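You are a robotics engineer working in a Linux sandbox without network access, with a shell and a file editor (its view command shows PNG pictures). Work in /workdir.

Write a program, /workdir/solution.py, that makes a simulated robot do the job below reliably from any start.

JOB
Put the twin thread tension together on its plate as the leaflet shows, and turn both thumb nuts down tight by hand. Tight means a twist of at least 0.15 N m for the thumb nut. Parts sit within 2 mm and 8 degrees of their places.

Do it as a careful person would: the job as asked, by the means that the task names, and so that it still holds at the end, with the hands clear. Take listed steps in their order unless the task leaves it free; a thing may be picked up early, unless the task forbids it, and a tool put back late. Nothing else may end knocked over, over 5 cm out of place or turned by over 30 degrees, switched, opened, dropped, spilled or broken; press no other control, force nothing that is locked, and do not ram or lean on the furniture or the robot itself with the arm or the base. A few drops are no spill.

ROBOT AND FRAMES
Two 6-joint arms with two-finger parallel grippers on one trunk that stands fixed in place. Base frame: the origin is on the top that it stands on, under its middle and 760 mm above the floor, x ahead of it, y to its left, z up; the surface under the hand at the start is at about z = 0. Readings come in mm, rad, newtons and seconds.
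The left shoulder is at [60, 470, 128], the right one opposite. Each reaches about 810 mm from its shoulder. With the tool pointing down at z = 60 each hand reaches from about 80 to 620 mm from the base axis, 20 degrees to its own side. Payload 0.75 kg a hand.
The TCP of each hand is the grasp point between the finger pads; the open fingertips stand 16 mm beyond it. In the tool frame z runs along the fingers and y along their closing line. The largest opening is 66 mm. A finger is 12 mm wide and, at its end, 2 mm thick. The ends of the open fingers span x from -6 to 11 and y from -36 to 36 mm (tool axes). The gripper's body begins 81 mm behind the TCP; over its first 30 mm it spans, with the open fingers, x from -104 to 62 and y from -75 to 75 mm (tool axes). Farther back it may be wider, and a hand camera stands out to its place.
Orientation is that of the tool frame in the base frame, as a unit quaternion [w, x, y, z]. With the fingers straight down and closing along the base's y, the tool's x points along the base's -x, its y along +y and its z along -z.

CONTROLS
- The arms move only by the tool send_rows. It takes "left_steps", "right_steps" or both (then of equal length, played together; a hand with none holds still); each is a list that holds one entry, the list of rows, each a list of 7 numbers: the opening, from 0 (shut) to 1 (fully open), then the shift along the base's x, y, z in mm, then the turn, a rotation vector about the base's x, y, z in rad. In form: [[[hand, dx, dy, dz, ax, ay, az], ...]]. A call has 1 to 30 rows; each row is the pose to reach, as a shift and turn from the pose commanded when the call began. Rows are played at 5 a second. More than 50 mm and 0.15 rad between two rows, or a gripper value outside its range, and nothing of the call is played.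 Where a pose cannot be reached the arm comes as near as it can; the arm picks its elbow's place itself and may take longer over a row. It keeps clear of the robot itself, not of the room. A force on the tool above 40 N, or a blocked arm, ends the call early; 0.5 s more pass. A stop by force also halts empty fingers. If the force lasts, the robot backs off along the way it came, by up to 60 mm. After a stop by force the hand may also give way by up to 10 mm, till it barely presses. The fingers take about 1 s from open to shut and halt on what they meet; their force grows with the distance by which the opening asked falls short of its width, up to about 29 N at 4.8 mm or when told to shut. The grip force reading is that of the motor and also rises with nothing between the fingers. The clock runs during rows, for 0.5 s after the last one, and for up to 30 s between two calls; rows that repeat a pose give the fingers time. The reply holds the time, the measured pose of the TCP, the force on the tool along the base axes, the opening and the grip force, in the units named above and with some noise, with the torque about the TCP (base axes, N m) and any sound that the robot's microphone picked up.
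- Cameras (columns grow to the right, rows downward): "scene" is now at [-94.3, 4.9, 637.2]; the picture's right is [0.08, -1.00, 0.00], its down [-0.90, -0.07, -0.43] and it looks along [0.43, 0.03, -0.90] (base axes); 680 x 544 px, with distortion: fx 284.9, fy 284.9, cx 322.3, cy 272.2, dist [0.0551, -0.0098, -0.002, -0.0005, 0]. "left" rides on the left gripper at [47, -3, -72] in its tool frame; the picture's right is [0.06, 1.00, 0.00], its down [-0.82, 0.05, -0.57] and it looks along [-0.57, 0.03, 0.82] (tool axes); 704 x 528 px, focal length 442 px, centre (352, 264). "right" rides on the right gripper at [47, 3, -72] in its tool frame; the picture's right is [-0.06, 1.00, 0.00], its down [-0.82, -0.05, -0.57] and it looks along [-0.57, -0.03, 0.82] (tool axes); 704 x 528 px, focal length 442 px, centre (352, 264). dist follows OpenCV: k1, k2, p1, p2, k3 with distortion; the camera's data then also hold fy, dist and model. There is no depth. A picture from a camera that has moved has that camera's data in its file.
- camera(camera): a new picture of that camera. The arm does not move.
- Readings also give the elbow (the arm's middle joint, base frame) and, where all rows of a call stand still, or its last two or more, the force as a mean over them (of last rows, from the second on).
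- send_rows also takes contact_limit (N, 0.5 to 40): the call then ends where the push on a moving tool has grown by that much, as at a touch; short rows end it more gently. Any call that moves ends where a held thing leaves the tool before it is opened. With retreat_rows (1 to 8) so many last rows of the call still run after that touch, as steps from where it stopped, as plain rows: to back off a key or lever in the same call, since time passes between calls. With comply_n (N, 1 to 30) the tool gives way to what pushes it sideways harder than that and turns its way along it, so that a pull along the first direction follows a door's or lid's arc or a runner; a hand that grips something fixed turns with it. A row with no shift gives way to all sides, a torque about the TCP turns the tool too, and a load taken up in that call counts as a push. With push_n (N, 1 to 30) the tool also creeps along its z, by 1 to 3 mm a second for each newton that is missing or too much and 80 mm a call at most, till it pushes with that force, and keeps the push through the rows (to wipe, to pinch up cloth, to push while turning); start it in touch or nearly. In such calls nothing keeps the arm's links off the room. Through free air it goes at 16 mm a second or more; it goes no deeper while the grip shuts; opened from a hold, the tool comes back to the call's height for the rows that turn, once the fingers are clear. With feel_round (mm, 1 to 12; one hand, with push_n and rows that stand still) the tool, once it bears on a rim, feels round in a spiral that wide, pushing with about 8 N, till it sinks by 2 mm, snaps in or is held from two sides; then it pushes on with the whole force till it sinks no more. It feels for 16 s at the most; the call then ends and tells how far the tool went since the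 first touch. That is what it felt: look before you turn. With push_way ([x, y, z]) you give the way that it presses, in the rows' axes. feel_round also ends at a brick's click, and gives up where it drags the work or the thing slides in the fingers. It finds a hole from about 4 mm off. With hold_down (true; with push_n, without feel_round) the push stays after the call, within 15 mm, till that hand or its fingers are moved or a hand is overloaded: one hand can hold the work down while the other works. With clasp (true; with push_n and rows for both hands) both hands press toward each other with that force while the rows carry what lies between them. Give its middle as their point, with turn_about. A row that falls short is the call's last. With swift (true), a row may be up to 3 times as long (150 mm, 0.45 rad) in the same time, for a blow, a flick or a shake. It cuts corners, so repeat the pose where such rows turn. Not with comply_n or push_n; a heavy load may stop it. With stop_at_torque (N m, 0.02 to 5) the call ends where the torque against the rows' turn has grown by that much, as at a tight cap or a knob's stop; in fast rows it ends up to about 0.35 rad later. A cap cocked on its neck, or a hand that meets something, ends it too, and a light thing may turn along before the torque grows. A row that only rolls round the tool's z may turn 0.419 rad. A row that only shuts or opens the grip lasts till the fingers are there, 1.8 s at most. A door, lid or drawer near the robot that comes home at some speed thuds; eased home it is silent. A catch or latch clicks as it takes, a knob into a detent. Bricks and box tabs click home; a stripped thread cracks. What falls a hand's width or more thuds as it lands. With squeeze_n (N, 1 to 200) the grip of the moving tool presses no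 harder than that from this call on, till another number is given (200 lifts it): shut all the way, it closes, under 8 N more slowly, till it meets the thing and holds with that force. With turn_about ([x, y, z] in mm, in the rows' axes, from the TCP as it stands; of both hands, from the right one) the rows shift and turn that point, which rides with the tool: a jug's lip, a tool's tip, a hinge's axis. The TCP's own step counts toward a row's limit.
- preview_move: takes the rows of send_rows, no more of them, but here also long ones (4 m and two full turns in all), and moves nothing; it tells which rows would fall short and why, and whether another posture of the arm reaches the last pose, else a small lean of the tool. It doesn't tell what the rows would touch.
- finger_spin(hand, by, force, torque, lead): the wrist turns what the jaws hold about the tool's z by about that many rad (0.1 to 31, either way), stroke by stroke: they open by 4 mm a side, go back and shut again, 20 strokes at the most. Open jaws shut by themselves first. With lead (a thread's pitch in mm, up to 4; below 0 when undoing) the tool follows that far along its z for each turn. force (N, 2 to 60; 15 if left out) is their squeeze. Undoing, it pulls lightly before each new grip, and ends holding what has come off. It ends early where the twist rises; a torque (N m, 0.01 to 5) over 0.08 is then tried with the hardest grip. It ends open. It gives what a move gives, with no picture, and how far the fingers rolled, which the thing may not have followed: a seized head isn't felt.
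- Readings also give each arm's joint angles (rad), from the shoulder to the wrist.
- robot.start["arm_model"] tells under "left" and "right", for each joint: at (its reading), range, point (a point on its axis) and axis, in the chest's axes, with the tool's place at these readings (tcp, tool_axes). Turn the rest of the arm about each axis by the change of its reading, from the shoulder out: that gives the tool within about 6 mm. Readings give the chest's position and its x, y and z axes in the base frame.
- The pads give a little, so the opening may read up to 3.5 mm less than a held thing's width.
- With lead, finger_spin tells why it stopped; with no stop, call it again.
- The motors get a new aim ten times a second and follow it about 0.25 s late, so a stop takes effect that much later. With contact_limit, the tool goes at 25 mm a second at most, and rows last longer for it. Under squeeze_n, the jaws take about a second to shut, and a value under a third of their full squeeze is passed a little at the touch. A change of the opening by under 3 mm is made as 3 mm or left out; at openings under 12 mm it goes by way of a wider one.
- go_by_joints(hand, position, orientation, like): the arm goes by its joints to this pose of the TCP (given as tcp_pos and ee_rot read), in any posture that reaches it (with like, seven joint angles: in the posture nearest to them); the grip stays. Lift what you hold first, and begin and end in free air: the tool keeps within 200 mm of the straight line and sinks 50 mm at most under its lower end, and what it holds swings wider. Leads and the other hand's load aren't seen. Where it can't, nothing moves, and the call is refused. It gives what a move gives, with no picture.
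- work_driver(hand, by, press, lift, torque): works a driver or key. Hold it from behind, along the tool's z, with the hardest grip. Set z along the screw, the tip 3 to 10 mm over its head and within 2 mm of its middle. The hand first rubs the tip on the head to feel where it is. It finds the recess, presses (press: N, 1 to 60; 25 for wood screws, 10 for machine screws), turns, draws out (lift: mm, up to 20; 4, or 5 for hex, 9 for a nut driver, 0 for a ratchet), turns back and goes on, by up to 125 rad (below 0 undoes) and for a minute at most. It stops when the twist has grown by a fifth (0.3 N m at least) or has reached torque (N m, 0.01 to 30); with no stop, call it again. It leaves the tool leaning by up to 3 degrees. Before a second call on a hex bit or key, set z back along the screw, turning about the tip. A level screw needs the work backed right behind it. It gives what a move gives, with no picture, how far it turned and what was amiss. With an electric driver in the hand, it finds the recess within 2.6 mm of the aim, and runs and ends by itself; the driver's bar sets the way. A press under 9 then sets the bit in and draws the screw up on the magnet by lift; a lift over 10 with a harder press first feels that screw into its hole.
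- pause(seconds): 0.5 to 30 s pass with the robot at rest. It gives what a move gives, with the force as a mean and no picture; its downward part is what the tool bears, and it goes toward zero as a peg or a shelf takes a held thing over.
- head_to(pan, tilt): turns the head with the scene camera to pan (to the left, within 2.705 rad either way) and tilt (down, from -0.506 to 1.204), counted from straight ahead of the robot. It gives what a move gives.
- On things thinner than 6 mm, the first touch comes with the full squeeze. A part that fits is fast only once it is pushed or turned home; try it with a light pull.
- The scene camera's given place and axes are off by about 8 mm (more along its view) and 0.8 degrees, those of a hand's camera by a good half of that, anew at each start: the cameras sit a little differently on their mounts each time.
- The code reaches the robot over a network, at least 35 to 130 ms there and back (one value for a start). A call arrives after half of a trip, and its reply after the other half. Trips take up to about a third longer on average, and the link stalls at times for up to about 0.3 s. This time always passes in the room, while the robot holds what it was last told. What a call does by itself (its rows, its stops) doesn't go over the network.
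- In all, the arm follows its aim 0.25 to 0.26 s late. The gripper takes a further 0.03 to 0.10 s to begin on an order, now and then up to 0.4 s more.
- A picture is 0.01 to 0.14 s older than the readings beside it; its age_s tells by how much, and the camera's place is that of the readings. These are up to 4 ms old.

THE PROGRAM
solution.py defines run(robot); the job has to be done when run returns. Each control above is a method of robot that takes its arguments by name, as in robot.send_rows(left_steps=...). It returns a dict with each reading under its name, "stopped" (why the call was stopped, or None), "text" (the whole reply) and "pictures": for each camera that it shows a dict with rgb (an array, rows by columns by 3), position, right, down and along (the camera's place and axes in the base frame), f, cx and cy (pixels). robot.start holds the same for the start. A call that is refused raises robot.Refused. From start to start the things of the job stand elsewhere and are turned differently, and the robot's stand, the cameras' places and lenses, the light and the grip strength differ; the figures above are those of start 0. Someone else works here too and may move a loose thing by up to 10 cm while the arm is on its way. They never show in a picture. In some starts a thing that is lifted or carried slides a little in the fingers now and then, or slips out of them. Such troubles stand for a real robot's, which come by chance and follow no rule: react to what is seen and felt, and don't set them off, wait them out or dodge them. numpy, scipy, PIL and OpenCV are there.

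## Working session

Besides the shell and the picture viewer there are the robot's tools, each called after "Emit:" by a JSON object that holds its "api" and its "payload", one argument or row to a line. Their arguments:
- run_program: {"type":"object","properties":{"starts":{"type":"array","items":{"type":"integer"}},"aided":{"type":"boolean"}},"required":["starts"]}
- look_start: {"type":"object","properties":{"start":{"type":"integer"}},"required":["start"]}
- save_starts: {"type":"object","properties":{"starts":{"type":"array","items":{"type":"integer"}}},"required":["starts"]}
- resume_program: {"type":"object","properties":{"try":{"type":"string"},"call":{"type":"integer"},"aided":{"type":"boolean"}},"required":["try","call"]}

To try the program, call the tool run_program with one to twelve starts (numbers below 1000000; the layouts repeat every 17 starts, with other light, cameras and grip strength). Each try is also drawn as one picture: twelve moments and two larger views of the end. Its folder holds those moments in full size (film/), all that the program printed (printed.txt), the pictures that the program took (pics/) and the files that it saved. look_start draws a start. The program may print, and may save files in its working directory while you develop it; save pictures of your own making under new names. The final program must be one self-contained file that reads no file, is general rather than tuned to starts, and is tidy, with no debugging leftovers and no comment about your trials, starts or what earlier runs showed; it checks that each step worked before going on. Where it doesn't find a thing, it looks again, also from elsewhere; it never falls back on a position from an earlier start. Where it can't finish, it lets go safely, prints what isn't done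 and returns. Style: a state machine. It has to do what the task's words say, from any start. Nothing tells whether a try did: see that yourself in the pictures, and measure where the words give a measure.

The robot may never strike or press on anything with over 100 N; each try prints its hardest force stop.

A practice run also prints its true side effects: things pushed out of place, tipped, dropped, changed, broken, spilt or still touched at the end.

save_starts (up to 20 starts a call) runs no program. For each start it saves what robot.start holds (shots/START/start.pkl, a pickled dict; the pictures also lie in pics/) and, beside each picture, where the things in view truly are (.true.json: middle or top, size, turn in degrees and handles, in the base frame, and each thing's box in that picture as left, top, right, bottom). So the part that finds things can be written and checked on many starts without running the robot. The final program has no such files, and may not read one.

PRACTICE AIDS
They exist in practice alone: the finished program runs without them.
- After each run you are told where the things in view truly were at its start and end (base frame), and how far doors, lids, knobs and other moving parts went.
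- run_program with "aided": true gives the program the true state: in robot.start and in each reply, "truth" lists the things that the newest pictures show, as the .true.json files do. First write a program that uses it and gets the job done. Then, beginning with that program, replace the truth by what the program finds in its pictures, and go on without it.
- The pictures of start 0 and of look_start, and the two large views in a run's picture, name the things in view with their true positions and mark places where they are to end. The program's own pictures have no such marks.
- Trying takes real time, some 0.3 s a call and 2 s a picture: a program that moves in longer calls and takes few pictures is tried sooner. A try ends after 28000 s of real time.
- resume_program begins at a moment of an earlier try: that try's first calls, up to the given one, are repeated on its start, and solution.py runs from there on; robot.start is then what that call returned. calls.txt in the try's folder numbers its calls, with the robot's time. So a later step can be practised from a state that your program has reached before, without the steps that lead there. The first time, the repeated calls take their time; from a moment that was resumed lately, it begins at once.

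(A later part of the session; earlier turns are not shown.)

```bash
cd /workdir; cat dev/p1_geom.py dev/p2_edges.py dev/p3_models.py dev/p4_scene.py
```

```text
import math
from collections import namedtuple
from functools import partial

import cv2
import numpy as np
from scipy.spatial.transform import Rotation

X, Y, Z = np.eye(3)


def unit(v):
    return v / np.maximum(np.linalg.norm(v, axis=-1, keepdims=True), 1e-9)


def turn(vector):
    return cv2.Rodrigues(np.asarray(vector, float))[0]


def turn_of(matrix):
    return Rotation.from_matrix(matrix).as_rotvec()


def turn_onto(a, b):
    """The least rotation that takes direction a to direction b."""
    a, b = unit(a), unit(b)
    axis = np.cross(a, b)
    return turn(unit(axis) * math.atan2(np.linalg.norm(axis), a @ b))


def frame(position=(0, 0, 0), axes=None):
    pose = np.eye(4)
    pose[:3, 3] = position
    if axes is not None:
        pose[:3, :3] = axes
    return pose


def inverse(pose):
    return frame(-pose[:3, :3].T @ pose[:3, 3], pose[:3, :3].T)


def carry(pose, points):
    return np.asarray(points, float) @ pose[:3, :3].T + pose[:3, 3]


def swing(axes, pivot):
    """The motion that turns by these axes about a point."""
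    return frame(pivot - axes @ pivot, axes)


def wrap(angle, period=2 * math.pi):
    return (angle + period / 2) % period - period / 2


# ---------------------------------------------------------------- outlines
# An outline is an array with a row for each edge point: place (3), tangent (3, anticlockwise as
# the eye sees it), the radius of the rounding, and the tint (3) by which inside exceeds outside.

def edge_points(points, tangents, tint, radius=0.0):
    rows = np.zeros((len(points), 10))
    rows[:, :3], rows[:, 3:6], rows[:, 6], rows[:, 7:] = points, tangents, radius, tint
    return rows


def edge_line(a, b, tint, radius=0.0, step=2.0):
    a, b = np.array(a, float), np.array(b, float)
    count = max(1, int(np.linalg.norm(b - a) / step))
    share = (np.arange(count) + 0.5) / count
    return edge_points(a + share[:, None] * (b - a), unit(b - a), tint, radius)


def edge_circle(centre, radius, tint, count=48):
    angle = np.arange(count) * 2 * math.pi / count
    out = np.stack([np.cos(angle), np.sin(angle), 0 * angle], axis=1)
    return edge_points(centre + radius * out, np.cross(Z, out), tint)


def faces_eye(rows, eye, slope=0.0):
    """How squarely the wall under each level edge point faces the eye."""
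    wall = unit(np.cross(rows[:, 3:6], Z) + slope * Z)
    return np.sum(wall * unit(eye - rows[:, :3]), axis=1)


def edge_lathe(foot, profile, eye, tint, count=48):
    """The silhouette of a turned shape about the z axis; its profile lists (radius, height)."""
    rings = [edge_circle(foot + height * Z, radius, tint, count) for radius, height in profile]
    reach, rows = eye - foot, []
    fronts = [np.full(count, reach[2] < profile[0][1])]
    for ring, (low, bottom), (high, top) in zip(rings, profile, profile[1:]):
        slope = (low - high) / (top - bottom)
        fronts.append(faces_eye(ring, eye, slope) > 0)
        graze = (low - slope * (reach[2] - bottom)) / max(math.hypot(reach[0], reach[1]), 1e-6)
        for side in (1, -1) if abs(graze) < 0.97 and top - bottom > 6 else ():
            out = turn(Z * (math.atan2(reach[1], reach[0]) + side * math.acos(graze))) @ X
            ends = [foot + low * out + bottom * Z, foot + high * out + top * Z]
            rows.append(edge_line(*ends[::side], tint, step=1.5))
    fronts.append(np.full(count, reach[2] > profile[-1][1]))
    for ring, below, above in zip(rings, fronts, fronts[1:]):
        ring[below, 3:6] *= -1
        rows.append(ring[below != above])
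    return np.vstack(rows)


def edge_slab(half, corner, bottom, top, eye, tint, bevel=0.0, step=2.5):
    """The silhouette of a level slab with rounded corners."""
    a, b = half[0] - corner, half[1] - corner
    hubs = np.array([[a, b, 0], [-a, b, 0], [-a, -b, 0], [a, -b, 0]])
    arc = edge_circle(np.zeros(3), corner - bevel, tint, 4 * max(1, round(corner / 1.6)))
    rows = []
    for k, quarter in enumerate(np.split(arc, 4)):
        quarter[:, :3] += hubs[k]
        out = (corner - bevel) * (turn(Z * k * math.pi / 2) @ Y)
        rows += [quarter, edge_line(hubs[k] + out, hubs[(k + 1) % 4] + out, tint, step=step)]
    rows = np.vstack(rows)
    rows[:, 2], rows[:, 6] = top - bevel, bevel
    rows[faces_eye(rows, eye) > 0, 2] = bottom + bevel
    return rows


def at_height(points, eye, height):
    """Where the lines of sight through these points cross a level plane."""
    share = (height - eye[2]) / (points[:, 2] - eye[2])
    return eye + share[:, None] * (points - eye)


def behind_post(points, eye, foot, radius, height):
    """Which points an upright cylinder hides."""
    hidden = np.zeros(len(points), bool)
    for level in foot[2] + np.linspace(0, height, 2 + int(height / 3)):
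        near = np.linalg.norm(at_height(points, eye, level)[:, :2] - foot[:2], axis=1) < radius
        hidden |= near & (points[:, 2] < level + 0.5)
    return hidden


# ---------------------------------------------------------------- fitting outlines to pictures

FAINT_EDGE = 3.0
Fit = namedtuple('Fit', 'pose share score')


def peaks(score, size, least=-np.inf):
    """The rows and columns of the local maxima of an array, highest first."""
    found = np.argwhere((score > least) & (score == cv2.dilate(score, np.ones((size, size)))))
    return found[np.argsort(-score[tuple(found.T)])]


class Shot:
    """A picture from a hand camera, in which the poses of known outlines are measured."""

    def __init__(self, picture):
        self.rgb = picture['rgb'].astype(np.float32)
        self.f = picture['f']
        self.centre = np.array([picture['cx'], picture['cy']]) - 0.5
        axes = np.array([picture['right'], picture['down'], picture['along']], float).T
        self.read = frame(picture['position'], turn(turn_of(axes)))
        self.blocked = np.zeros(self.rgb.shape[:2], np.uint8)
        self.gain = 200 / max(np.percentile(self.rgb[::4, ::4, 1], 85), 40)

    def pixels(self, points):
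        return self.f * points[..., :2] / np.maximum(points[..., 2:], 1) + self.centre

    def rays(self, pixels):
        flat = (np.asarray(pixels, float) - self.centre) / self.f
        return unit(np.concatenate([flat, np.ones_like(flat[..., :1])], axis=-1))

    def block(self, points, margin=5):
        """Leaves out the region that the hull of these points covers."""
        hull = cv2.convexHull(np.clip(self.pixels(points), -4000, 4000).astype(np.int32))
        cv2.fillConvexPoly(self.blocked, hull, 1)
        cv2.polylines(self.blocked, [hull], True, 1, 2 * margin)

    def clear(self, pixels, border=3):
        height, width = self.blocked.shape
        u, v = np.round(pixels[..., 0]).astype(int), np.round(pixels[..., 1]).astype(int)
        inside = (u >= border) & (u < width - border) & (v >= border) & (v < height - border)
        return inside & (self.blocked[np.clip(v, 0, height - 1), np.clip(u, 0, width - 1)] == 0)

    def colours(self, pixels):
        grid = np.asarray(pixels, np.float32).reshape(len(pixels), -1, 2)
        found = cv2.remap(self.rgb, grid, None, cv2.INTER_LINEAR, borderMode=cv2.BORDER_REPLICATE)
        return found.reshape(np.shape(pixels)[:-1] + (3,))

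    def lay(self, outline, pose):
        """An outline's points in the camera's frame, their pixels, outward normals and tints."""
        rows = outline(inverse(pose)[:3, 3])
        points = carry(pose, rows[:, :3])
        out = unit(np.cross(points, rows[:, 3:6] @ pose[:3, :3].T))
        points = points + rows[:, 6:7] * out
        return points, self.pixels(points), unit(out[:, :2]), rows[:, 7:]

    def steps(self, pixels, normals, tints, reach):
        """The offset and strength of the best edge along each normal; no tint means any."""
        along = np.arange(-reach - 1.5, reach + 1.6, 0.5)
        line = pixels[:, None] + along[:, None] * normals[:, None]
        across = normals[:, None, ::-1] * (1.2, -1.2)
        profile = sum(self.colours(line + k * across) for k in (-1, 0, 1)) * self.gain / 3
        drop = profile[:, :-4] - profile[:, 4:]
        strength = np.where(tints.any(axis=1)[:, None], np.einsum('nsc,nc->ns', drop, tints),
                            np.linalg.norm(drop, axis=2) / 1.7)
        before, here, after = strength[:, :-2], strength[:, 1:-1], strength[:, 2:]
        crests = (here >= before) & (here > after) & self.clear(line[:, 3:-3])
        liking = np.sqrt(np.maximum(here, 0)) * crests * np.exp(-0.7 * (along[3:-3] / reach) ** 2)
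        best = np.arange(len(pixels)), liking.argmax(axis=1)
        bend = np.minimum(before[best] - 2 * here[best] + after[best], -1e-6)
        offset = along[3:-3][best[1]] + np.clip(0.25 * (before[best] - after[best]) / bend, -0.3, 0.3)
        return offset, np.where(liking[best] > 0, here[best], 0)

    def refine(self, outline, pose, expected, slack, pivot, reaches):
        """Draws an outline from pose onto the nearest edges, held to expected by its slack."""
        spread = np.kron(np.eye(2), expected[:3, :3]) / np.repeat(slack, (2, 1, 3))
        stiffness = spread @ spread.T
        for reach in reaches:
            points, pixels, normals, tints = self.lay(outline, pose)
            seen = self.clear(pixels)
            if seen.sum() < 8:
                return Fit(pose, 0.0, 0.0)
            points, pixels, normals = points[seen], pixels[seen], normals[seen]
            offset, strength = self.steps(pixels, normals, tints[seen], reach)
            trust = np.clip((strength - FAINT_EDGE) / 25, 0, 1)
            flat = (pixels - self.centre) / self.f
            pull = np.column_stack([normals, -np.sum(normals * flat, axis=1)]) * self.f / points[:, 2:]
            slope = np.hstack([pull, np.cross(points - pivot, pull)])
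            gone = pose @ inverse(expected)
            gone = np.concatenate([carry(gone, pivot) - pivot, turn_of(gone[:3, :3])])
            step = np.zeros(6)
            for scale in np.geomspace(reach, max(reach / 4, 0.7), 5):
                weight = trust / (1 + ((offset - slope @ step) / scale) ** 2) ** 2
                step = np.linalg.solve(slope.T * weight @ slope + stiffness,
                                       slope.T * weight @ offset - stiffness @ gone)
            pose = frame(step[:3]) @ swing(turn(step[3:]), pivot) @ pose
        miss = np.abs(offset - slope @ step)
        share = np.mean((miss < 1.2) & (strength > FAINT_EDGE + 2))
        strain = gone @ stiffness @ gone
        return Fit(pose, share * (strain < 40), np.sum(np.sqrt(trust) * np.exp(-miss ** 2)) - 0.2 * strain)

    def fit(self, outline, expected, slack, pivot=(0, 0, 0), reach=0):
        """The best fit of an outline that is expected at a pose, give or take its slack.

        The slack is (mm aside, mm in height, rad). With a reach (pixels), the outline is also
        sought that far from where it is expected."""
        dice = np.random.default_rng(0)

        def near(pose, aside, height, twist):
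            return [pose @ frame(a * (aside, aside, height)) @ swing(turn(twist * b), pivot)
                    for a, b in [np.zeros((2, 3)), *dice.normal(size=(12, 2, 3))]]

        def refined(starts, reaches):
            return [self.refine(outline, start, expected, slack, carry(expected, pivot), reaches)
                    for start in starts]

        starts = near(expected, *np.multiply(slack, 0.6))
        starts = self.search(outline, starts, reach) if reach else starts
        fits = refined(starts + [expected], (12, 9, 6, 4, 2.5, 2)) + refined([expected], (3, 2.5, 2))
        best = max(fits, key=lambda fit: fit.score)
        return max(refined(near(best.pose, 0.3, 0.3, 0.5 * slack[2]), (6, 4, 2.5, 2, 2)) + [best],
                   key=lambda fit: fit.score)

    def search(self, outline, poses, reach):
        """Slides the outline at each pose over the picture; returns poses at which it matches."""
        small = cv2.GaussianBlur(cv2.resize(self.rgb, None, fx=0.25, fy=0.25,
                                            interpolation=cv2.INTER_AREA), (0, 0), 0.8)
        span = int(reach / 4)
        slopes = np.stack([cv2.Sobel(small, -1, 1, 0), cv2.Sobel(small, -1, 0, 1)]) * self.gain / 8
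        slopes[:, self.blocked[2::4, 2::4] > 0] = 0
        slopes = np.pad(slopes, ((0, 0), (2 * span, 2 * span), (2 * span, 2 * span), (0, 0)))
        ranks = []
        for pose in poses:
            _, pixels, normals, tints = self.lay(outline, pose)
            score = np.zeros((2 * span + 1,) * 2, np.float32)
            cells = np.round((pixels - 1.5) / 4).astype(int) + span
            for (u, v), normal, tint in zip(cells, normals.tolist(), tints.astype(np.float32)):
                patch = slopes[:, max(v, 0):v + 2 * span + 1, max(u, 0):u + 2 * span + 1]
                if min(u, v) >= 0 and patch.shape[1:3] == score.shape:
                    drop = -normal[0] * patch[0] - normal[1] * patch[1]
                    match = drop @ tint if tint.any() else np.linalg.norm(drop, axis=2) / 1.7
                    score += match / (np.abs(match) + 5)
            middle = np.median(pixels, axis=0)
            ranks.append([(score[v, u], frame(axes=turn_onto(
                self.rays(middle), self.rays(middle + 4 * (np.array([u, v]) - span)))) @ pose)
                for v, u in peaks(score, 5)[:5]])
        best = sorted((rank[0] for rank in ranks[1:]), key=lambda item: -item[0])[:7]
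        return [pose for _, pose in ranks[0] + best]


# ---------------------------------------------------------------- the shapes of things (mm)

ANY, DARK, RED, BLUE = (0, 0, 0), (-0.33, -0.33, -0.33), (0.2, -1, 0), (-0.6, -0.5, 0.2)
CREAM, GREEN, WOOD = (0.9, 0.3, -0.5), (-0.7, -0.2, 0), (0.7, 0, -0.9)
STEEL, CHROME = (-0.9, -0.3, 0.6), (-0.7, 0, 0.7)

SLAB_TOP, THREAD_START, STUD_TIP, STUD_RADIUS, STUD_APART = 45.8, 76.3, 88.4, 2.95, 72
PEG_SEAT, PEG_APART, HOLE_RADIUS = 22, 70, 3.5
FINGERTIP, PINCH_X, FULL_OPENING = 16, 3.4, 66

Kind = namedtuple('Kind', 'name radius height')
PAD, DISC = Kind('felt pad', 17, 4), Kind('tension disc', 15, 4)
SPRING, NUT = Kind('tension spring', 12, 22), Kind('thumb nut', 14.5, 15)
LEAFLET_ORDER = (PAD, DISC, DISC, SPRING, NUT)
PEGS = [np.array([x * PEG_APART / 2, y * PEG_APART / 2, PEG_SEAT]) for x in (1, -1) for y in (1, -1)]


def stud_foot(side):
    return np.array([0, side * STUD_APART / 2, SLAB_TOP])


def near_arc(centre, radius, eye, count=48):
    """The half of a level rim that is seen over its own wall."""
    rim = edge_circle(centre, radius, ANY, count)
    return rim[faces_eye(rim, eye) > 0.15]


def part_outline(kind, eye, foot=np.zeros(3)):
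    """The edges of an upright part whose underside has its middle at foot."""
    top = foot + kind.height * Z
    if kind is NUT:
        body = edge_lathe(foot, ((14.4, 0), (14.5, 10.7), (13, 15)), eye, BLUE, 64)
        return np.vstack([body, near_arc(top, 13.15, eye, 64)])
    if kind is PAD:
        rims = [edge_lathe(foot, ((kind.radius, 0), (kind.radius, kind.height)), eye, RED)]
    elif kind is DISC:
        rims = [edge_circle(top - 0.9 * Z, kind.radius, ANY), near_arc(foot + 0.55 * Z, kind.radius, eye)]
    else:
        rims = [edge_circle(top, 8.05, ANY, 40), near_arc(top - 1.7 * Z, 8.05, eye, 40),
                near_arc(foot + 1.6 * Z, kind.radius, eye), near_arc(foot, kind.radius, eye)]
    return np.vstack(rims + [edge_circle(top, HOLE_RADIUS, ANY, 16)])


def part_hull(kind):
    ring = edge_circle(np.zeros(3), kind.radius, ANY, 16)[:, :3]
    return np.vstack([ring, ring * (0.8 if kind is SPRING else 1) + kind.height * Z])


def unhidden(rows, eye, parts):
    """The edge points that none of these (kind, foot) parts hides."""
    for kind, foot in parts:
        rows = rows[~behind_post(rows[:, :3], eye, foot, kind.radius + 1.5, kind.height)]
    return rows


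def board_outline(eye, parts=()):
    board = unhidden(edge_slab((62, 62), 1.51, 0, 8, eye, WOOD, 1.5, 3), eye, parts)
    return np.vstack([board] + [part_outline(kind, eye, foot) for kind, foot in parts])


def plate_outline(eye, parts=()):
    face = edge_slab((33.8, 74.85), 12.25, SLAB_TOP - 4.4, SLAB_TOP, eye, CREAM)
    below = np.abs(at_height(face[:, :3], eye, 8)[:, :2])
    face = face[(face[:, 2] > SLAB_TOP - 1) | (below < (38, 93)).all(axis=1)]
    base = edge_slab((39.7, 94.6), 1.51, 0, 8, eye, GREEN, 1.5, 3.5)
    base = base[(np.abs(at_height(base[:, :3], eye, SLAB_TOP)[:, :2]) > (36, 77)).any(axis=1)]
    rows = [face, base, edge_circle((0, 0, SLAB_TOP + 0.7), 4.5, STEEL, 20)]
    for side in (1, -1):
        axis = stud_foot(side) - SLAB_TOP * Z
        shank = edge_lathe(axis, ((STUD_RADIUS, SLAB_TOP), (STUD_RADIUS, THREAD_START)), eye, DARK, 16)
        thread = edge_lathe(axis, ((STUD_RADIUS, THREAD_START), (STUD_RADIUS, STUD_TIP - 1.5)), eye, STEEL, 24)
        rows += [shank[shank[:, 2] < THREAD_START - 1], thread]
    return unhidden(np.vstack(rows), eye, parts)


def finger_corners(opening, side, rise=0):
    """The corners of a finger's section at this height over its tip, in the tool frame."""
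    tip = np.array([[8.33, -0.05, 0], [8.33, 1.85, 0], [-1.47, 1.85, 0], [-1.47, -0.11, 0]])
    flare = np.array([[0.199, 0.103, -1], [0.199, 0.443, -1], [-0.366, 0.443, -1], [-0.366, 0.103, -1]])
    return (tip + rise * flare + (0, opening / 2, FINGERTIP)) * (1, side, 1)


def fingers_outline(opening):
    rows = []
    for side in (1, -1):
        tip, low, high, higher = (finger_corners(opening, side, rise) for rise in (0, 1.5, 22, 50))
        end = (tip[0] + 0.12 * (tip[3] - tip[0]), tip[3] + 0.08 * (tip[0] - tip[3]))
        for ends in ((high[1], low[1]), end, (low[3], higher[3])):
            rows.append(edge_line(*ends[::side], DARK, step=0.7))
    return np.vstack(rows)


def hand_points(opening):
    """Points on the fingers and on the gripper's body, in the tool frame."""
    fingers = [finger_corners(opening, side, rise) for side in (1, -1) for rise in range(0, 81, 10)]
    body = np.mgrid[-104:62:9j, -75:75:9j, -111:-81:2j].reshape(3, -1).T
    return np.vstack(fingers + [body])


# ---------------------------------------------------------------- the table from the scene camera

class TopView:
    """The scene picture laid flat on the table, its colours taken relative to the table's."""
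    CELL, FAR, NEAR, WIDE, LEVEL = 2.0, 480, -76, 600, 10

    def __init__(self, picture):
        xs, ys = np.meshgrid(np.arange(self.FAR, self.NEAR, -self.CELL),
                             np.arange(self.WIDE, -self.WIDE, -self.CELL), indexing='ij')
        self.places = np.dstack([xs, ys, np.full_like(xs, self.LEVEL)])
        self.eye = np.array(picture['position'], float)
        axes = np.array([picture['right'], picture['down'], picture['along']])
        lens = np.array([[picture['f'], 0, picture['cx'] - 0.5],
                         [0, picture.get('fy', picture['f']), picture['cy'] - 0.5], [0, 0, 1]])
        pixels = cv2.projectPoints((self.places - self.eye).reshape(-1, 3) @ axes.T, np.zeros(3),
                                   np.zeros(3), lens, np.array(picture.get('dist', np.zeros(5))))[0]
        flat = cv2.remap(picture['rgb'], pixels.reshape(xs.shape + (2,)).astype(np.float32), None,
                         cv2.INTER_LINEAR).astype(np.float32)
        table = np.median(flat[(np.abs(xs - 200) < 140) & (np.abs(ys) < 320)], axis=0)
        self.shade = cv2.GaussianBlur(flat, (0, 0), 1) / table + 0.03
        red, green, blue = self.shade.transpose(2, 0, 1)
        self.warm = (red - blue) / (red + blue)
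        self.green = (green - red) / (green + red)
        self.blue = (blue - green) / (blue + green)

    def place(self, u, v):
        return np.array([self.FAR - v * self.CELL, self.WIDE - u * self.CELL, 0])

    def plate(self):
        """The pose of the plate, known by the green foot that shows around its cream top."""
        green = np.clip(self.green, 0, 0.12).astype(np.float32)
        green *= self.shade[..., 0] > 0.2
        v, u = np.mgrid[-45:46, -65:66] * -self.CELL
        best = 0.55, None
        for yaw in np.arange(-0.5, 0.51, 0.025):
            x, y = u * math.sin(yaw) + v * math.cos(yaw), u * math.cos(yaw) - v * math.sin(yaw)
            foot = (np.abs(x) < 41) & (np.abs(y) < 95) & ~((x > -16) & (np.abs(y) < 80))
            match = cv2.matchTemplate(green, foot.astype(np.float32), cv2.TM_CCOEFF_NORMED)
            _, score, _, (column, row) = cv2.minMaxLoc(match)
            if score > best[0]:
                best = score, frame(self.place(column + 65, row + 45), turn(Z * yaw))
        return best[1]

    def boards(self):
        """The poses of the square wooden peg boards."""
        wood = cv2.morphologyEx((self.warm > 0.16).astype(np.uint8), cv2.MORPH_OPEN, np.ones((3, 3)))
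        found = []
        for contour in cv2.findContours(wood, cv2.RETR_EXTERNAL, cv2.CHAIN_APPROX_SIMPLE)[0]:
            (u, v), sides, angle = cv2.minAreaRect(contour)
            if 108 < min(sides) * self.CELL and max(sides) * self.CELL < 150:
                yaw = wrap(-math.radians(angle), math.pi / 2)
                found.append(frame(self.place(u, v), turn(Z * yaw)))
        return found

    def spots(self, layer, radius, least):
        """Where a round patch of this radius stands out in the layer, best first."""
        reach = np.hypot(*np.mgrid[-16:17, -16:17]) * self.CELL
        core, ring = reach < 0.8 * radius, np.abs(reach - radius - 9) < 3
        kernel = (core / core.sum() - ring / ring.sum()).astype(np.float32)
        score = cv2.filter2D(layer.astype(np.float32), -1, kernel)
        return [self.place(u, v) for v, u in peaks(score, 13, least)]

    def changes(self, earlier):
        return self.spots(np.clip(np.abs(self.shade - earlier.shade).max(axis=2) * 3, 0, 1), 14, 0.12)

    def nuts(self):
        dark = np.clip((0.82 - self.shade[..., 0]) * 4, 0, 1) * (self.shade[..., 2] > 0.27)
        return self.spots(np.clip(self.blue / 0.1, 0, 1) * dark, 14, 0.4)
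```

```bash
cd /workdir; cat dev/tr.sh dev/show.py dev/resume.py dev/t_fit.py dev/t_scene.py dev/runs.py; ls runs/016_start4 runs/016_start4/film; cat runs/016_start4/printed.txt | head -40; nproc
```

```text
#!/bin/bash
# tr.sh run from to
awk -v a=$2 -v b=$3 '{ if (match($0,/#[0-9]+/)) n=substr($0,RSTART+1,RLENGTH-1)+0; if (n>=a && n<=b) print }' /workdir/runs/$1/trace.txt | sed 's/  */ /g; s/\[ /[/g; s/; the commanded pose is now the measured one//' | cut -c1-${4:-190}
import sys,gzip,pickle,glob,argparse
sys.path.insert(0,'/workdir/dev'); from plot import *; from runs import *
a=argparse.ArgumentParser(); a.add_argument('run'); a.add_argument('calls',nargs='*',type=int); a.add_argument('-c',type=int,default=2); a.add_argument('-s',type=float,default=1); a.add_argument('--crop'); a.add_argument('--raw',action='store_true'); a.add_argument('-o',default='/tmp/a.png'); a.add_argument('--all',action='store_true')
a=a.parse_args(); pass
L=load_run(a.run); ims=[]
for c in a.calls or [s['call'] for s in L['shots']]:
    im=image(L,c); s=a.s
    im=np.ascontiguousarray(cv2.resize(im,None,fx=s,fy=s,interpolation=cv2.INTER_CUBIC if s>1 else cv2.INTER_AREA))
    for f in L['fits']:
        if f['call']!=c or a.raw or (f['share']<0.3 and not a.all): continue
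        for p,k in zip(f['px'],f['state']):
            if np.abs(p).max()<3000: cv2.circle(im,tuple(np.round(((p+0.5)*s-0.5)*16).astype(int)),int(16*max(1,s*0.5)),[(0,0,255),(0,220,0),(255,0,0)][k],-1,cv2.LINE_AA,4)
    if a.crop:
        x0,y0,x1,y1=[int(int(v)*s) for v in a.crop.split(',')]; im=np.ascontiguousarray(im[y0:y1,x0:x1])
    cv2.putText(im,str(c),(4,16),0,0.6,(255,0,255),2); ims.append(im)
grid(ims,a.o,a.c)
"""resume.py RUN CALL [state] [extra.py]: builds solution.py that goes on from the state snapshot at that call."""
import sys,gzip,pickle,glob,subprocess
run=glob.glob(f'/workdir/runs/{sys.argv[1]}')[0]; call=int(sys.argv[2])
L=pickle.load(gzip.open(run+'/log.pkl.gz'))
S=[s for s in L['states'] if s['call']==call]; print([s['name'] for s in S])
want=sys.argv[3] if len(sys.argv)>3 else None
s=next((x for x in S if x['name']==want),S[0]); state=want or s['name']
files=sorted([f for f in glob.glob(run+'/pics/*_scene.png') if '/000_' not in f],key=lambda f:int(f.split('/')[-1].split('_')[0]))
files=files[len(files)-len(L['scenes']):]
import cv2,numpy as np,base64
scenes=[(sc,f) for sc,f in zip(L['scenes'],files) if sc['call']<=call]
clean=[x['call']+1 for x in L['states'] if x['name']=='survey' and x['rest']['troubles']==0 and x['call']<call]
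def pack(sc,f): return ({k:np.array(v).tolist() for k,v in sc.items() if k in ('position','right','down','along','f','fy','cx','cy','dist')},base64.b64encode(open(f,'rb').read()).decode())
early=[x for x in scenes if x[0]['call'] in clean][-1:] or scenes[-1:]
code=f'''
SNAP = {s!r}
SCENES = {[pack(*x) for x in early+scenes[-1:]]!r}
def unplain(v, robot):
    if isinstance(v, list): return [unplain(x, robot) for x in v]
    if not isinstance(v, tuple): return v
    if v[0] == 'obj':
        o = object.__new__(globals()[v[1]]); vars(o).update({{k: unplain(x, robot) for k, x in v[2].items()}})
        if v[1] == 'Arm': o.robot = robot; o.note(robot.start)
        return o
    if v[0] == 'kind': return next(k for k in LEAFLET_ORDER if k.name == v[1])
    if v[0] == 'named': return globals()[v[1]](*unplain(v[2], robot))
    if v[0] == 'arr': return np.array(v[1])
    return tuple(unplain(v[1], robot))
_Station = Station
_init = Job.__init__
def init(self, robot):
    import base64
    global Station
    ready = unplain(SNAP['stations'], robot)
    Station = lambda robot, name, side: ready[side < 0]
    _init(self, robot); Station = _Station
    vars(self).update({{k: unplain(v, robot) for k, v in SNAP['rest'].items()}})
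    self.steps = self.steps[len(self.steps) - SNAP['left']:]
    self.kind, self.station = self.steps[0]
    self.earlier, self.view = [TopView(dict(d, rgb=np.ascontiguousarray(cv2.imdecode(np.frombuffer(base64.b64decode(b), np.uint8), 1)[..., ::-1]))) for d, b in SCENES]
    self.prepare = getattr(self, {state!r})
    CALLS[0] = {call}
    if 'patch' in globals(): patch(self)
Job.__init__ = init
'''
open('/workdir/dev/r_state.py','w').write(code)
subprocess.run(['/workdir/dev/build.sh','p7_job.py','p9_debug.py','r_state.py']+sys.argv[4:],check=True)
import sys,time; sys.path.insert(0,'/workdir/dev')
from t_scene import *
from runs import *
exec(open('/workdir/dev/p5_arm.py').read())
KINDS={k.name:k for k in LEAFLET_ORDER}
def get_shot(L,c):
    s=L['shot'][c]; shot=Shot(picture(L,c))
    for side in (1,-1): shot.block(carry(inverse(s['mount']),np.vstack([finger_corners(s['width'],side,r) for r in (0,70)])))
    return shot,s['pose']@s['mount']
if __name__=='__main__':
  t0=time.time(); n=0; sh=[]
  for run in sys.argv[1:]:
    L=load_run(run); prev=None
    for f in L['fits']:
        st=f['tag'].split()[-1]; first=st=='take' and prev!='take'; prev=st
        shot=None
        if first:
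            kind=KINDS[' '.join(f['tag'].split()[1:-1])]; shot,eye=get_shot(L,f['call'])
            fit=shot.fit(partial(part_outline,kind),f['expected'],(5,4,0.005),np.zeros(3),30)
        elif st=='seek_on_board' and f['name']=='board_outline' and n%3==0:
            shot,eye=get_shot(L,f['call']); fit=shot.fit(board_outline,f['expected'],(15,12,0.06),150*Z,130)
        if shot is None: continue
        n+=1; d=np.linalg.norm((fit.pose-f['T'])[:3,3]); sh.append(fit.share)
        if d>1 or fit.share<0.75: print(run,f['call'],f['tag'],'old %.2f new %.2f d %.1f'%(f['share'],fit.share,d))
  print(n,(time.time()-t0)/n,np.percentile(sh,[0,5,50]))
import sys,glob,pickle,json,os
sys.path.insert(0,'/workdir/dev'); from plot import *
src=''.join(open(f'/workdir/dev/{p}.py').read() for p in 'p1_geom p2_edges p3_models p4_scene'.split()); exec(src)
np.set_printoptions(precision=2,suppress=True,linewidth=200)
def starts():
    for d in sorted(glob.glob('/workdir/shots/*'),key=lambda d:int(d.split('/')[-1])):
        S=pickle.load(open(d+'/start.pkl','rb')); T=json.load(open(d+'/pics/000_scene.true.json'))['things']
        yield int(d.split('/')[-1]),S,T
if __name__=='__main__':
    ims=[]
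    for n,S,T in starts():
        v=TopView(S['pictures']['scene'])
        nuts=[np.array(t['centre']) for t in T if t['name']=='thumb nut']
        f=v.nuts()
        print(n,len(nuts),[('OK' if min([np.linalg.norm((p-q)[:2]) for q in nuts]+[99])<30 else tuple(p[:2].astype(int).tolist())) for p in f], v.plate() is not None, len(v.boards()))
        if n in map(int,sys.argv[1:]): ims.append(np.clip(v.shade*150,0,255).astype(np.uint8))
    if ims: grid(ims,'/tmp/a.png',2)
import glob,gzip,pickle,cv2,json,re,numpy as np
def find_run(r):
    g=sorted(glob.glob(f'/workdir/runs/{r}')) or sorted(glob.glob(f'/workdir/runs/{r}*')); return g[0]
def load_run(r):
    run=find_run(r); L=pickle.load(gzip.open(run+'/log.pkl.gz'))
    files=sorted([f for f in glob.glob(run+'/pics/*.png') if not f.split('/')[-1].startswith('000') and 'scene' not in f],key=lambda f:int(f.split('/')[-1].split('_')[0]))
    files=files[len(files)-len(L['shots']):]
    L['file']={s['call']:f for s,f in zip(L['shots'],files)}; L['shot']={s['call']:s for s in L['shots']}; L['run']=run
    return L
def image(L,c): return np.ascontiguousarray(cv2.imread(L['file'][c])[...,::-1])
def picture(L,c):
    r=L['shot'][c]['read']
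    return dict(rgb=image(L,c),f=442.4,cx=352,cy=264,position=r[:3,3],right=r[:3,0],down=r[:3,1],along=r[:3,2])
runs/016_start4:
calls.txt
film
film.png
log.pkl.gz
pics
printed.txt
solution.py
trace.txt

runs/016_start4/film:
00_0s.png
01_44s.png
02_95s.png
03_128s.png
04_179s.png
05_254s.png
06_338s.png
07_487s.png
08_572s.png
09_667s.png
10_805s.png
11_917s.png
left tension disc: the left arm was stopped: stopped in row 1 (left hand): the held thing left the tool; the commanded pose is now the measured one
right thumb nut: the right arm was stopped: stopped in row 3 (right hand): the force on the tool passed its limit at 45 N (the readings are from after the stop); the commanded pose is now the measured one
cpu 102 calls 567
2
```

View /workdir/runs/016_start4/film.png

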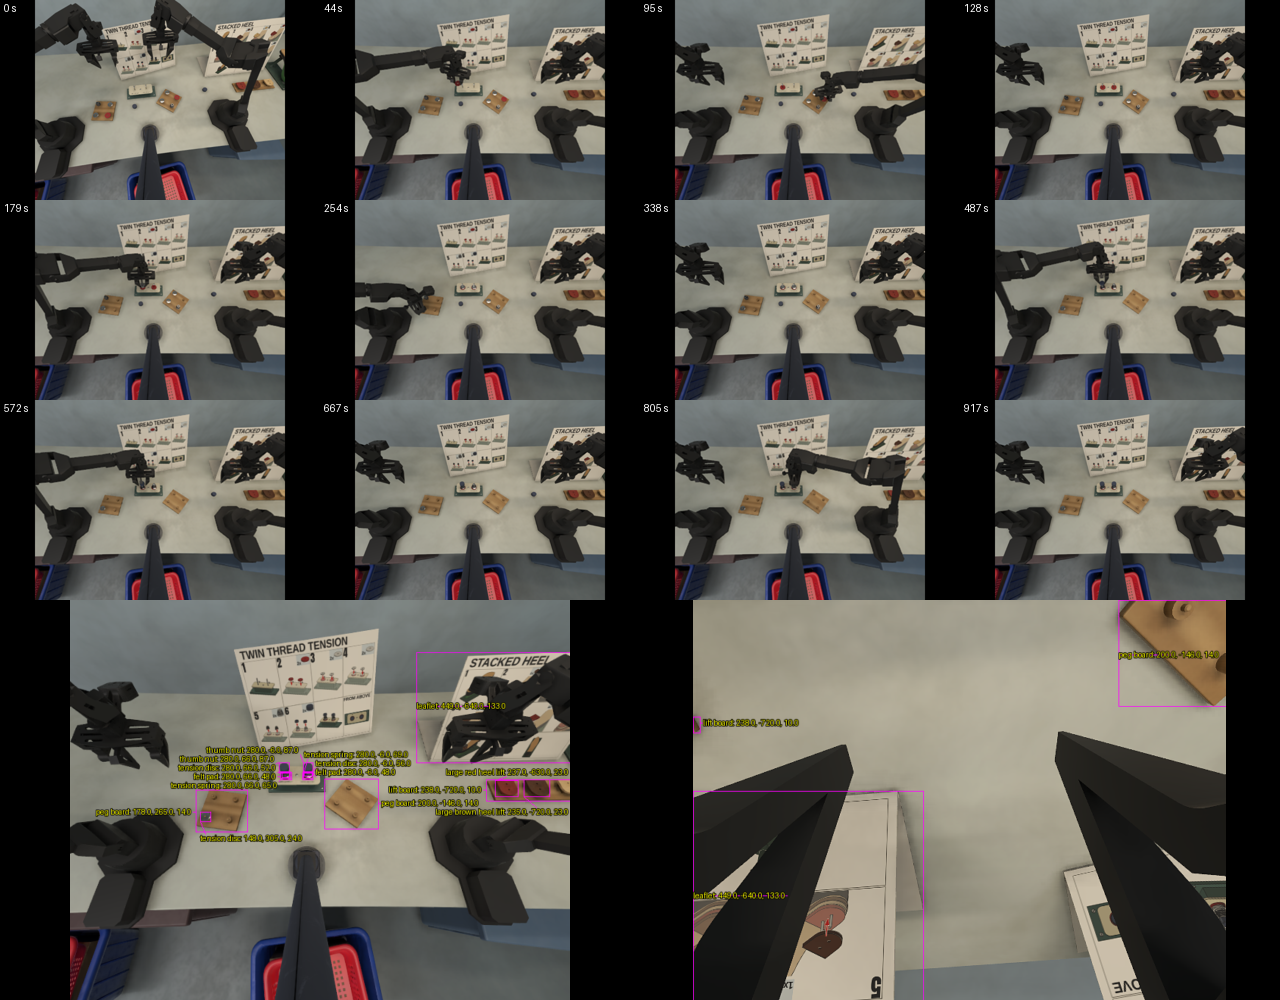

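```bash
cd /workdir; for r in runs/016_start*; do echo $r; cat $r/printed.txt; done; grep -n "==" runs/016_start4/trace.txt | tail -42 | cut -c1-80
```

```text
runs/016_start10
cpu 111 calls 550
runs/016_start11
left tension disc: it is not where it was expected
left tension disc: it is not where it was expected
left tension disc: it is not where it was expected
left tension disc: it is not where it was expected
left tension disc: it is not where it was expected
left tension disc: it is not where it was expected
cpu 40 calls 154
runs/016_start12
left thumb nut: the left arm was stopped: stopped in row 3 (left hand): the force on the tool passed its limit at 46 N (the readings are from after the stop); the commanded pose is now the measured one
left thumb nut: it is not where it was expected
left thumb nut: it is not on the stud
right thumb nut: the right arm was stopped: stopped in row 3 (right hand): the force on the tool passed its limit at 46 N (the readings are from after the stop); the commanded pose is now the measured one
cpu 125 calls 693
runs/016_start14
left tension disc: the left arm was stopped: stopped in row 7 (left hand): the held thing left the tool; the commanded pose is now the measured one
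left thumb nut: it is not where it was expected
cpu 104 calls 601
runs/016_start15
cpu 114 calls 580
runs/016_start16
cpu 113 calls 588
runs/016_start2
right thumb nut: the right arm was stopped: out of reach
right thumb nut: the right arm was stopped: out of reach
right thumb nut: the right arm was stopped: out of reach
right thumb nut: the right arm was stopped: out of reach
right thumb nut: the right arm was stopped: out of reach
right thumb nut: the right arm was stopped: out of reach
cpu 101 calls 547
runs/016_start4
left tension disc: the left arm was stopped: stopped in row 1 (left hand): the held thing left the tool; the commanded pose is now the measured one
right thumb nut: the right arm was stopped: stopped in row 3 (right hand): the force on the tool passed its limit at 45 N (the readings are from after the stop); the commanded pose is now the measured one
cpu 102 calls 567
runs/016_start5
cpu 112 calls 594
runs/016_start6
cpu 118 calls 587
runs/016_start8
cpu 117 calls 612
runs/016_start9
left tension disc: it is not where it was expected
left tension disc: it is not where it was expected
cpu 125 calls 644
559:== #335 left thumb nut run_down t=505.8
568:== #341 left thumb nut run_down t=516.5
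577:== #347 left thumb nut run_down t=527.3
587:== #354 left thumb nut run_down t=539.4
596:== #360 left thumb nut run_down t=550.2
605:== #366 left thumb nut run_down t=561.1
614:== #372 left thumb nut run_down t=572.0
624:== #379 left thumb nut run_down t=584.1
633:== #385 left thumb nut run_down t=594.8
642:== #391 left thumb nut run_down t=605.6
651:== #397 left thumb nut run_down t=620.3
660:== #403 left thumb nut run_down t=635.5
668:== #407 left thumb nut tighten t=647.9
679:== #413 left thumb nut check t=655.6
685:== #416 left thumb nut advance t=661.5
687:== #417 right thumb nut survey t=438.3
689:== #418 right thumb nut seek_on_table t=438.3
693:== #421 right thumb nut take t=669.4
706:== #431 right thumb nut retreat t=680.7
716:== #436 right thumb nut survey t=689.9
718:== #437 right thumb nut seek_on_table t=689.9
723:== #440 right thumb nut take t=692.8
746:== #453 right thumb nut bring t=708.6
752:== #455 right thumb nut thread t=713.6
791:== #471 right thumb nut lower t=733.1
792:== #471 right thumb nut start_nut t=733.1
797:== #473 right thumb nut run_down t=737.7
813:== #480 right thumb nut run_down t=750.0
827:== #486 right thumb nut run_down t=762.0
841:== #492 right thumb nut run_down t=772.8
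857:== #499 right thumb nut run_down t=785.5
871:== #505 right thumb nut run_down t=796.4
885:== #511 right thumb nut run_down t=807.1
901:== #518 right thumb nut run_down t=820.1
915:== #524 right thumb nut run_down t=831.5
929:== #530 right thumb nut run_down t=843.1
945:== #537 right thumb nut run_down t=855.0
959:== #543 right thumb nut run_down t=869.8
973:== #549 right thumb nut run_down t=884.6
985:== #554 right thumb nut tighten t=895.8
1011:== #563 right thumb nut check t=907.3
1019:== #566 right thumb nut advance t=912.2
```

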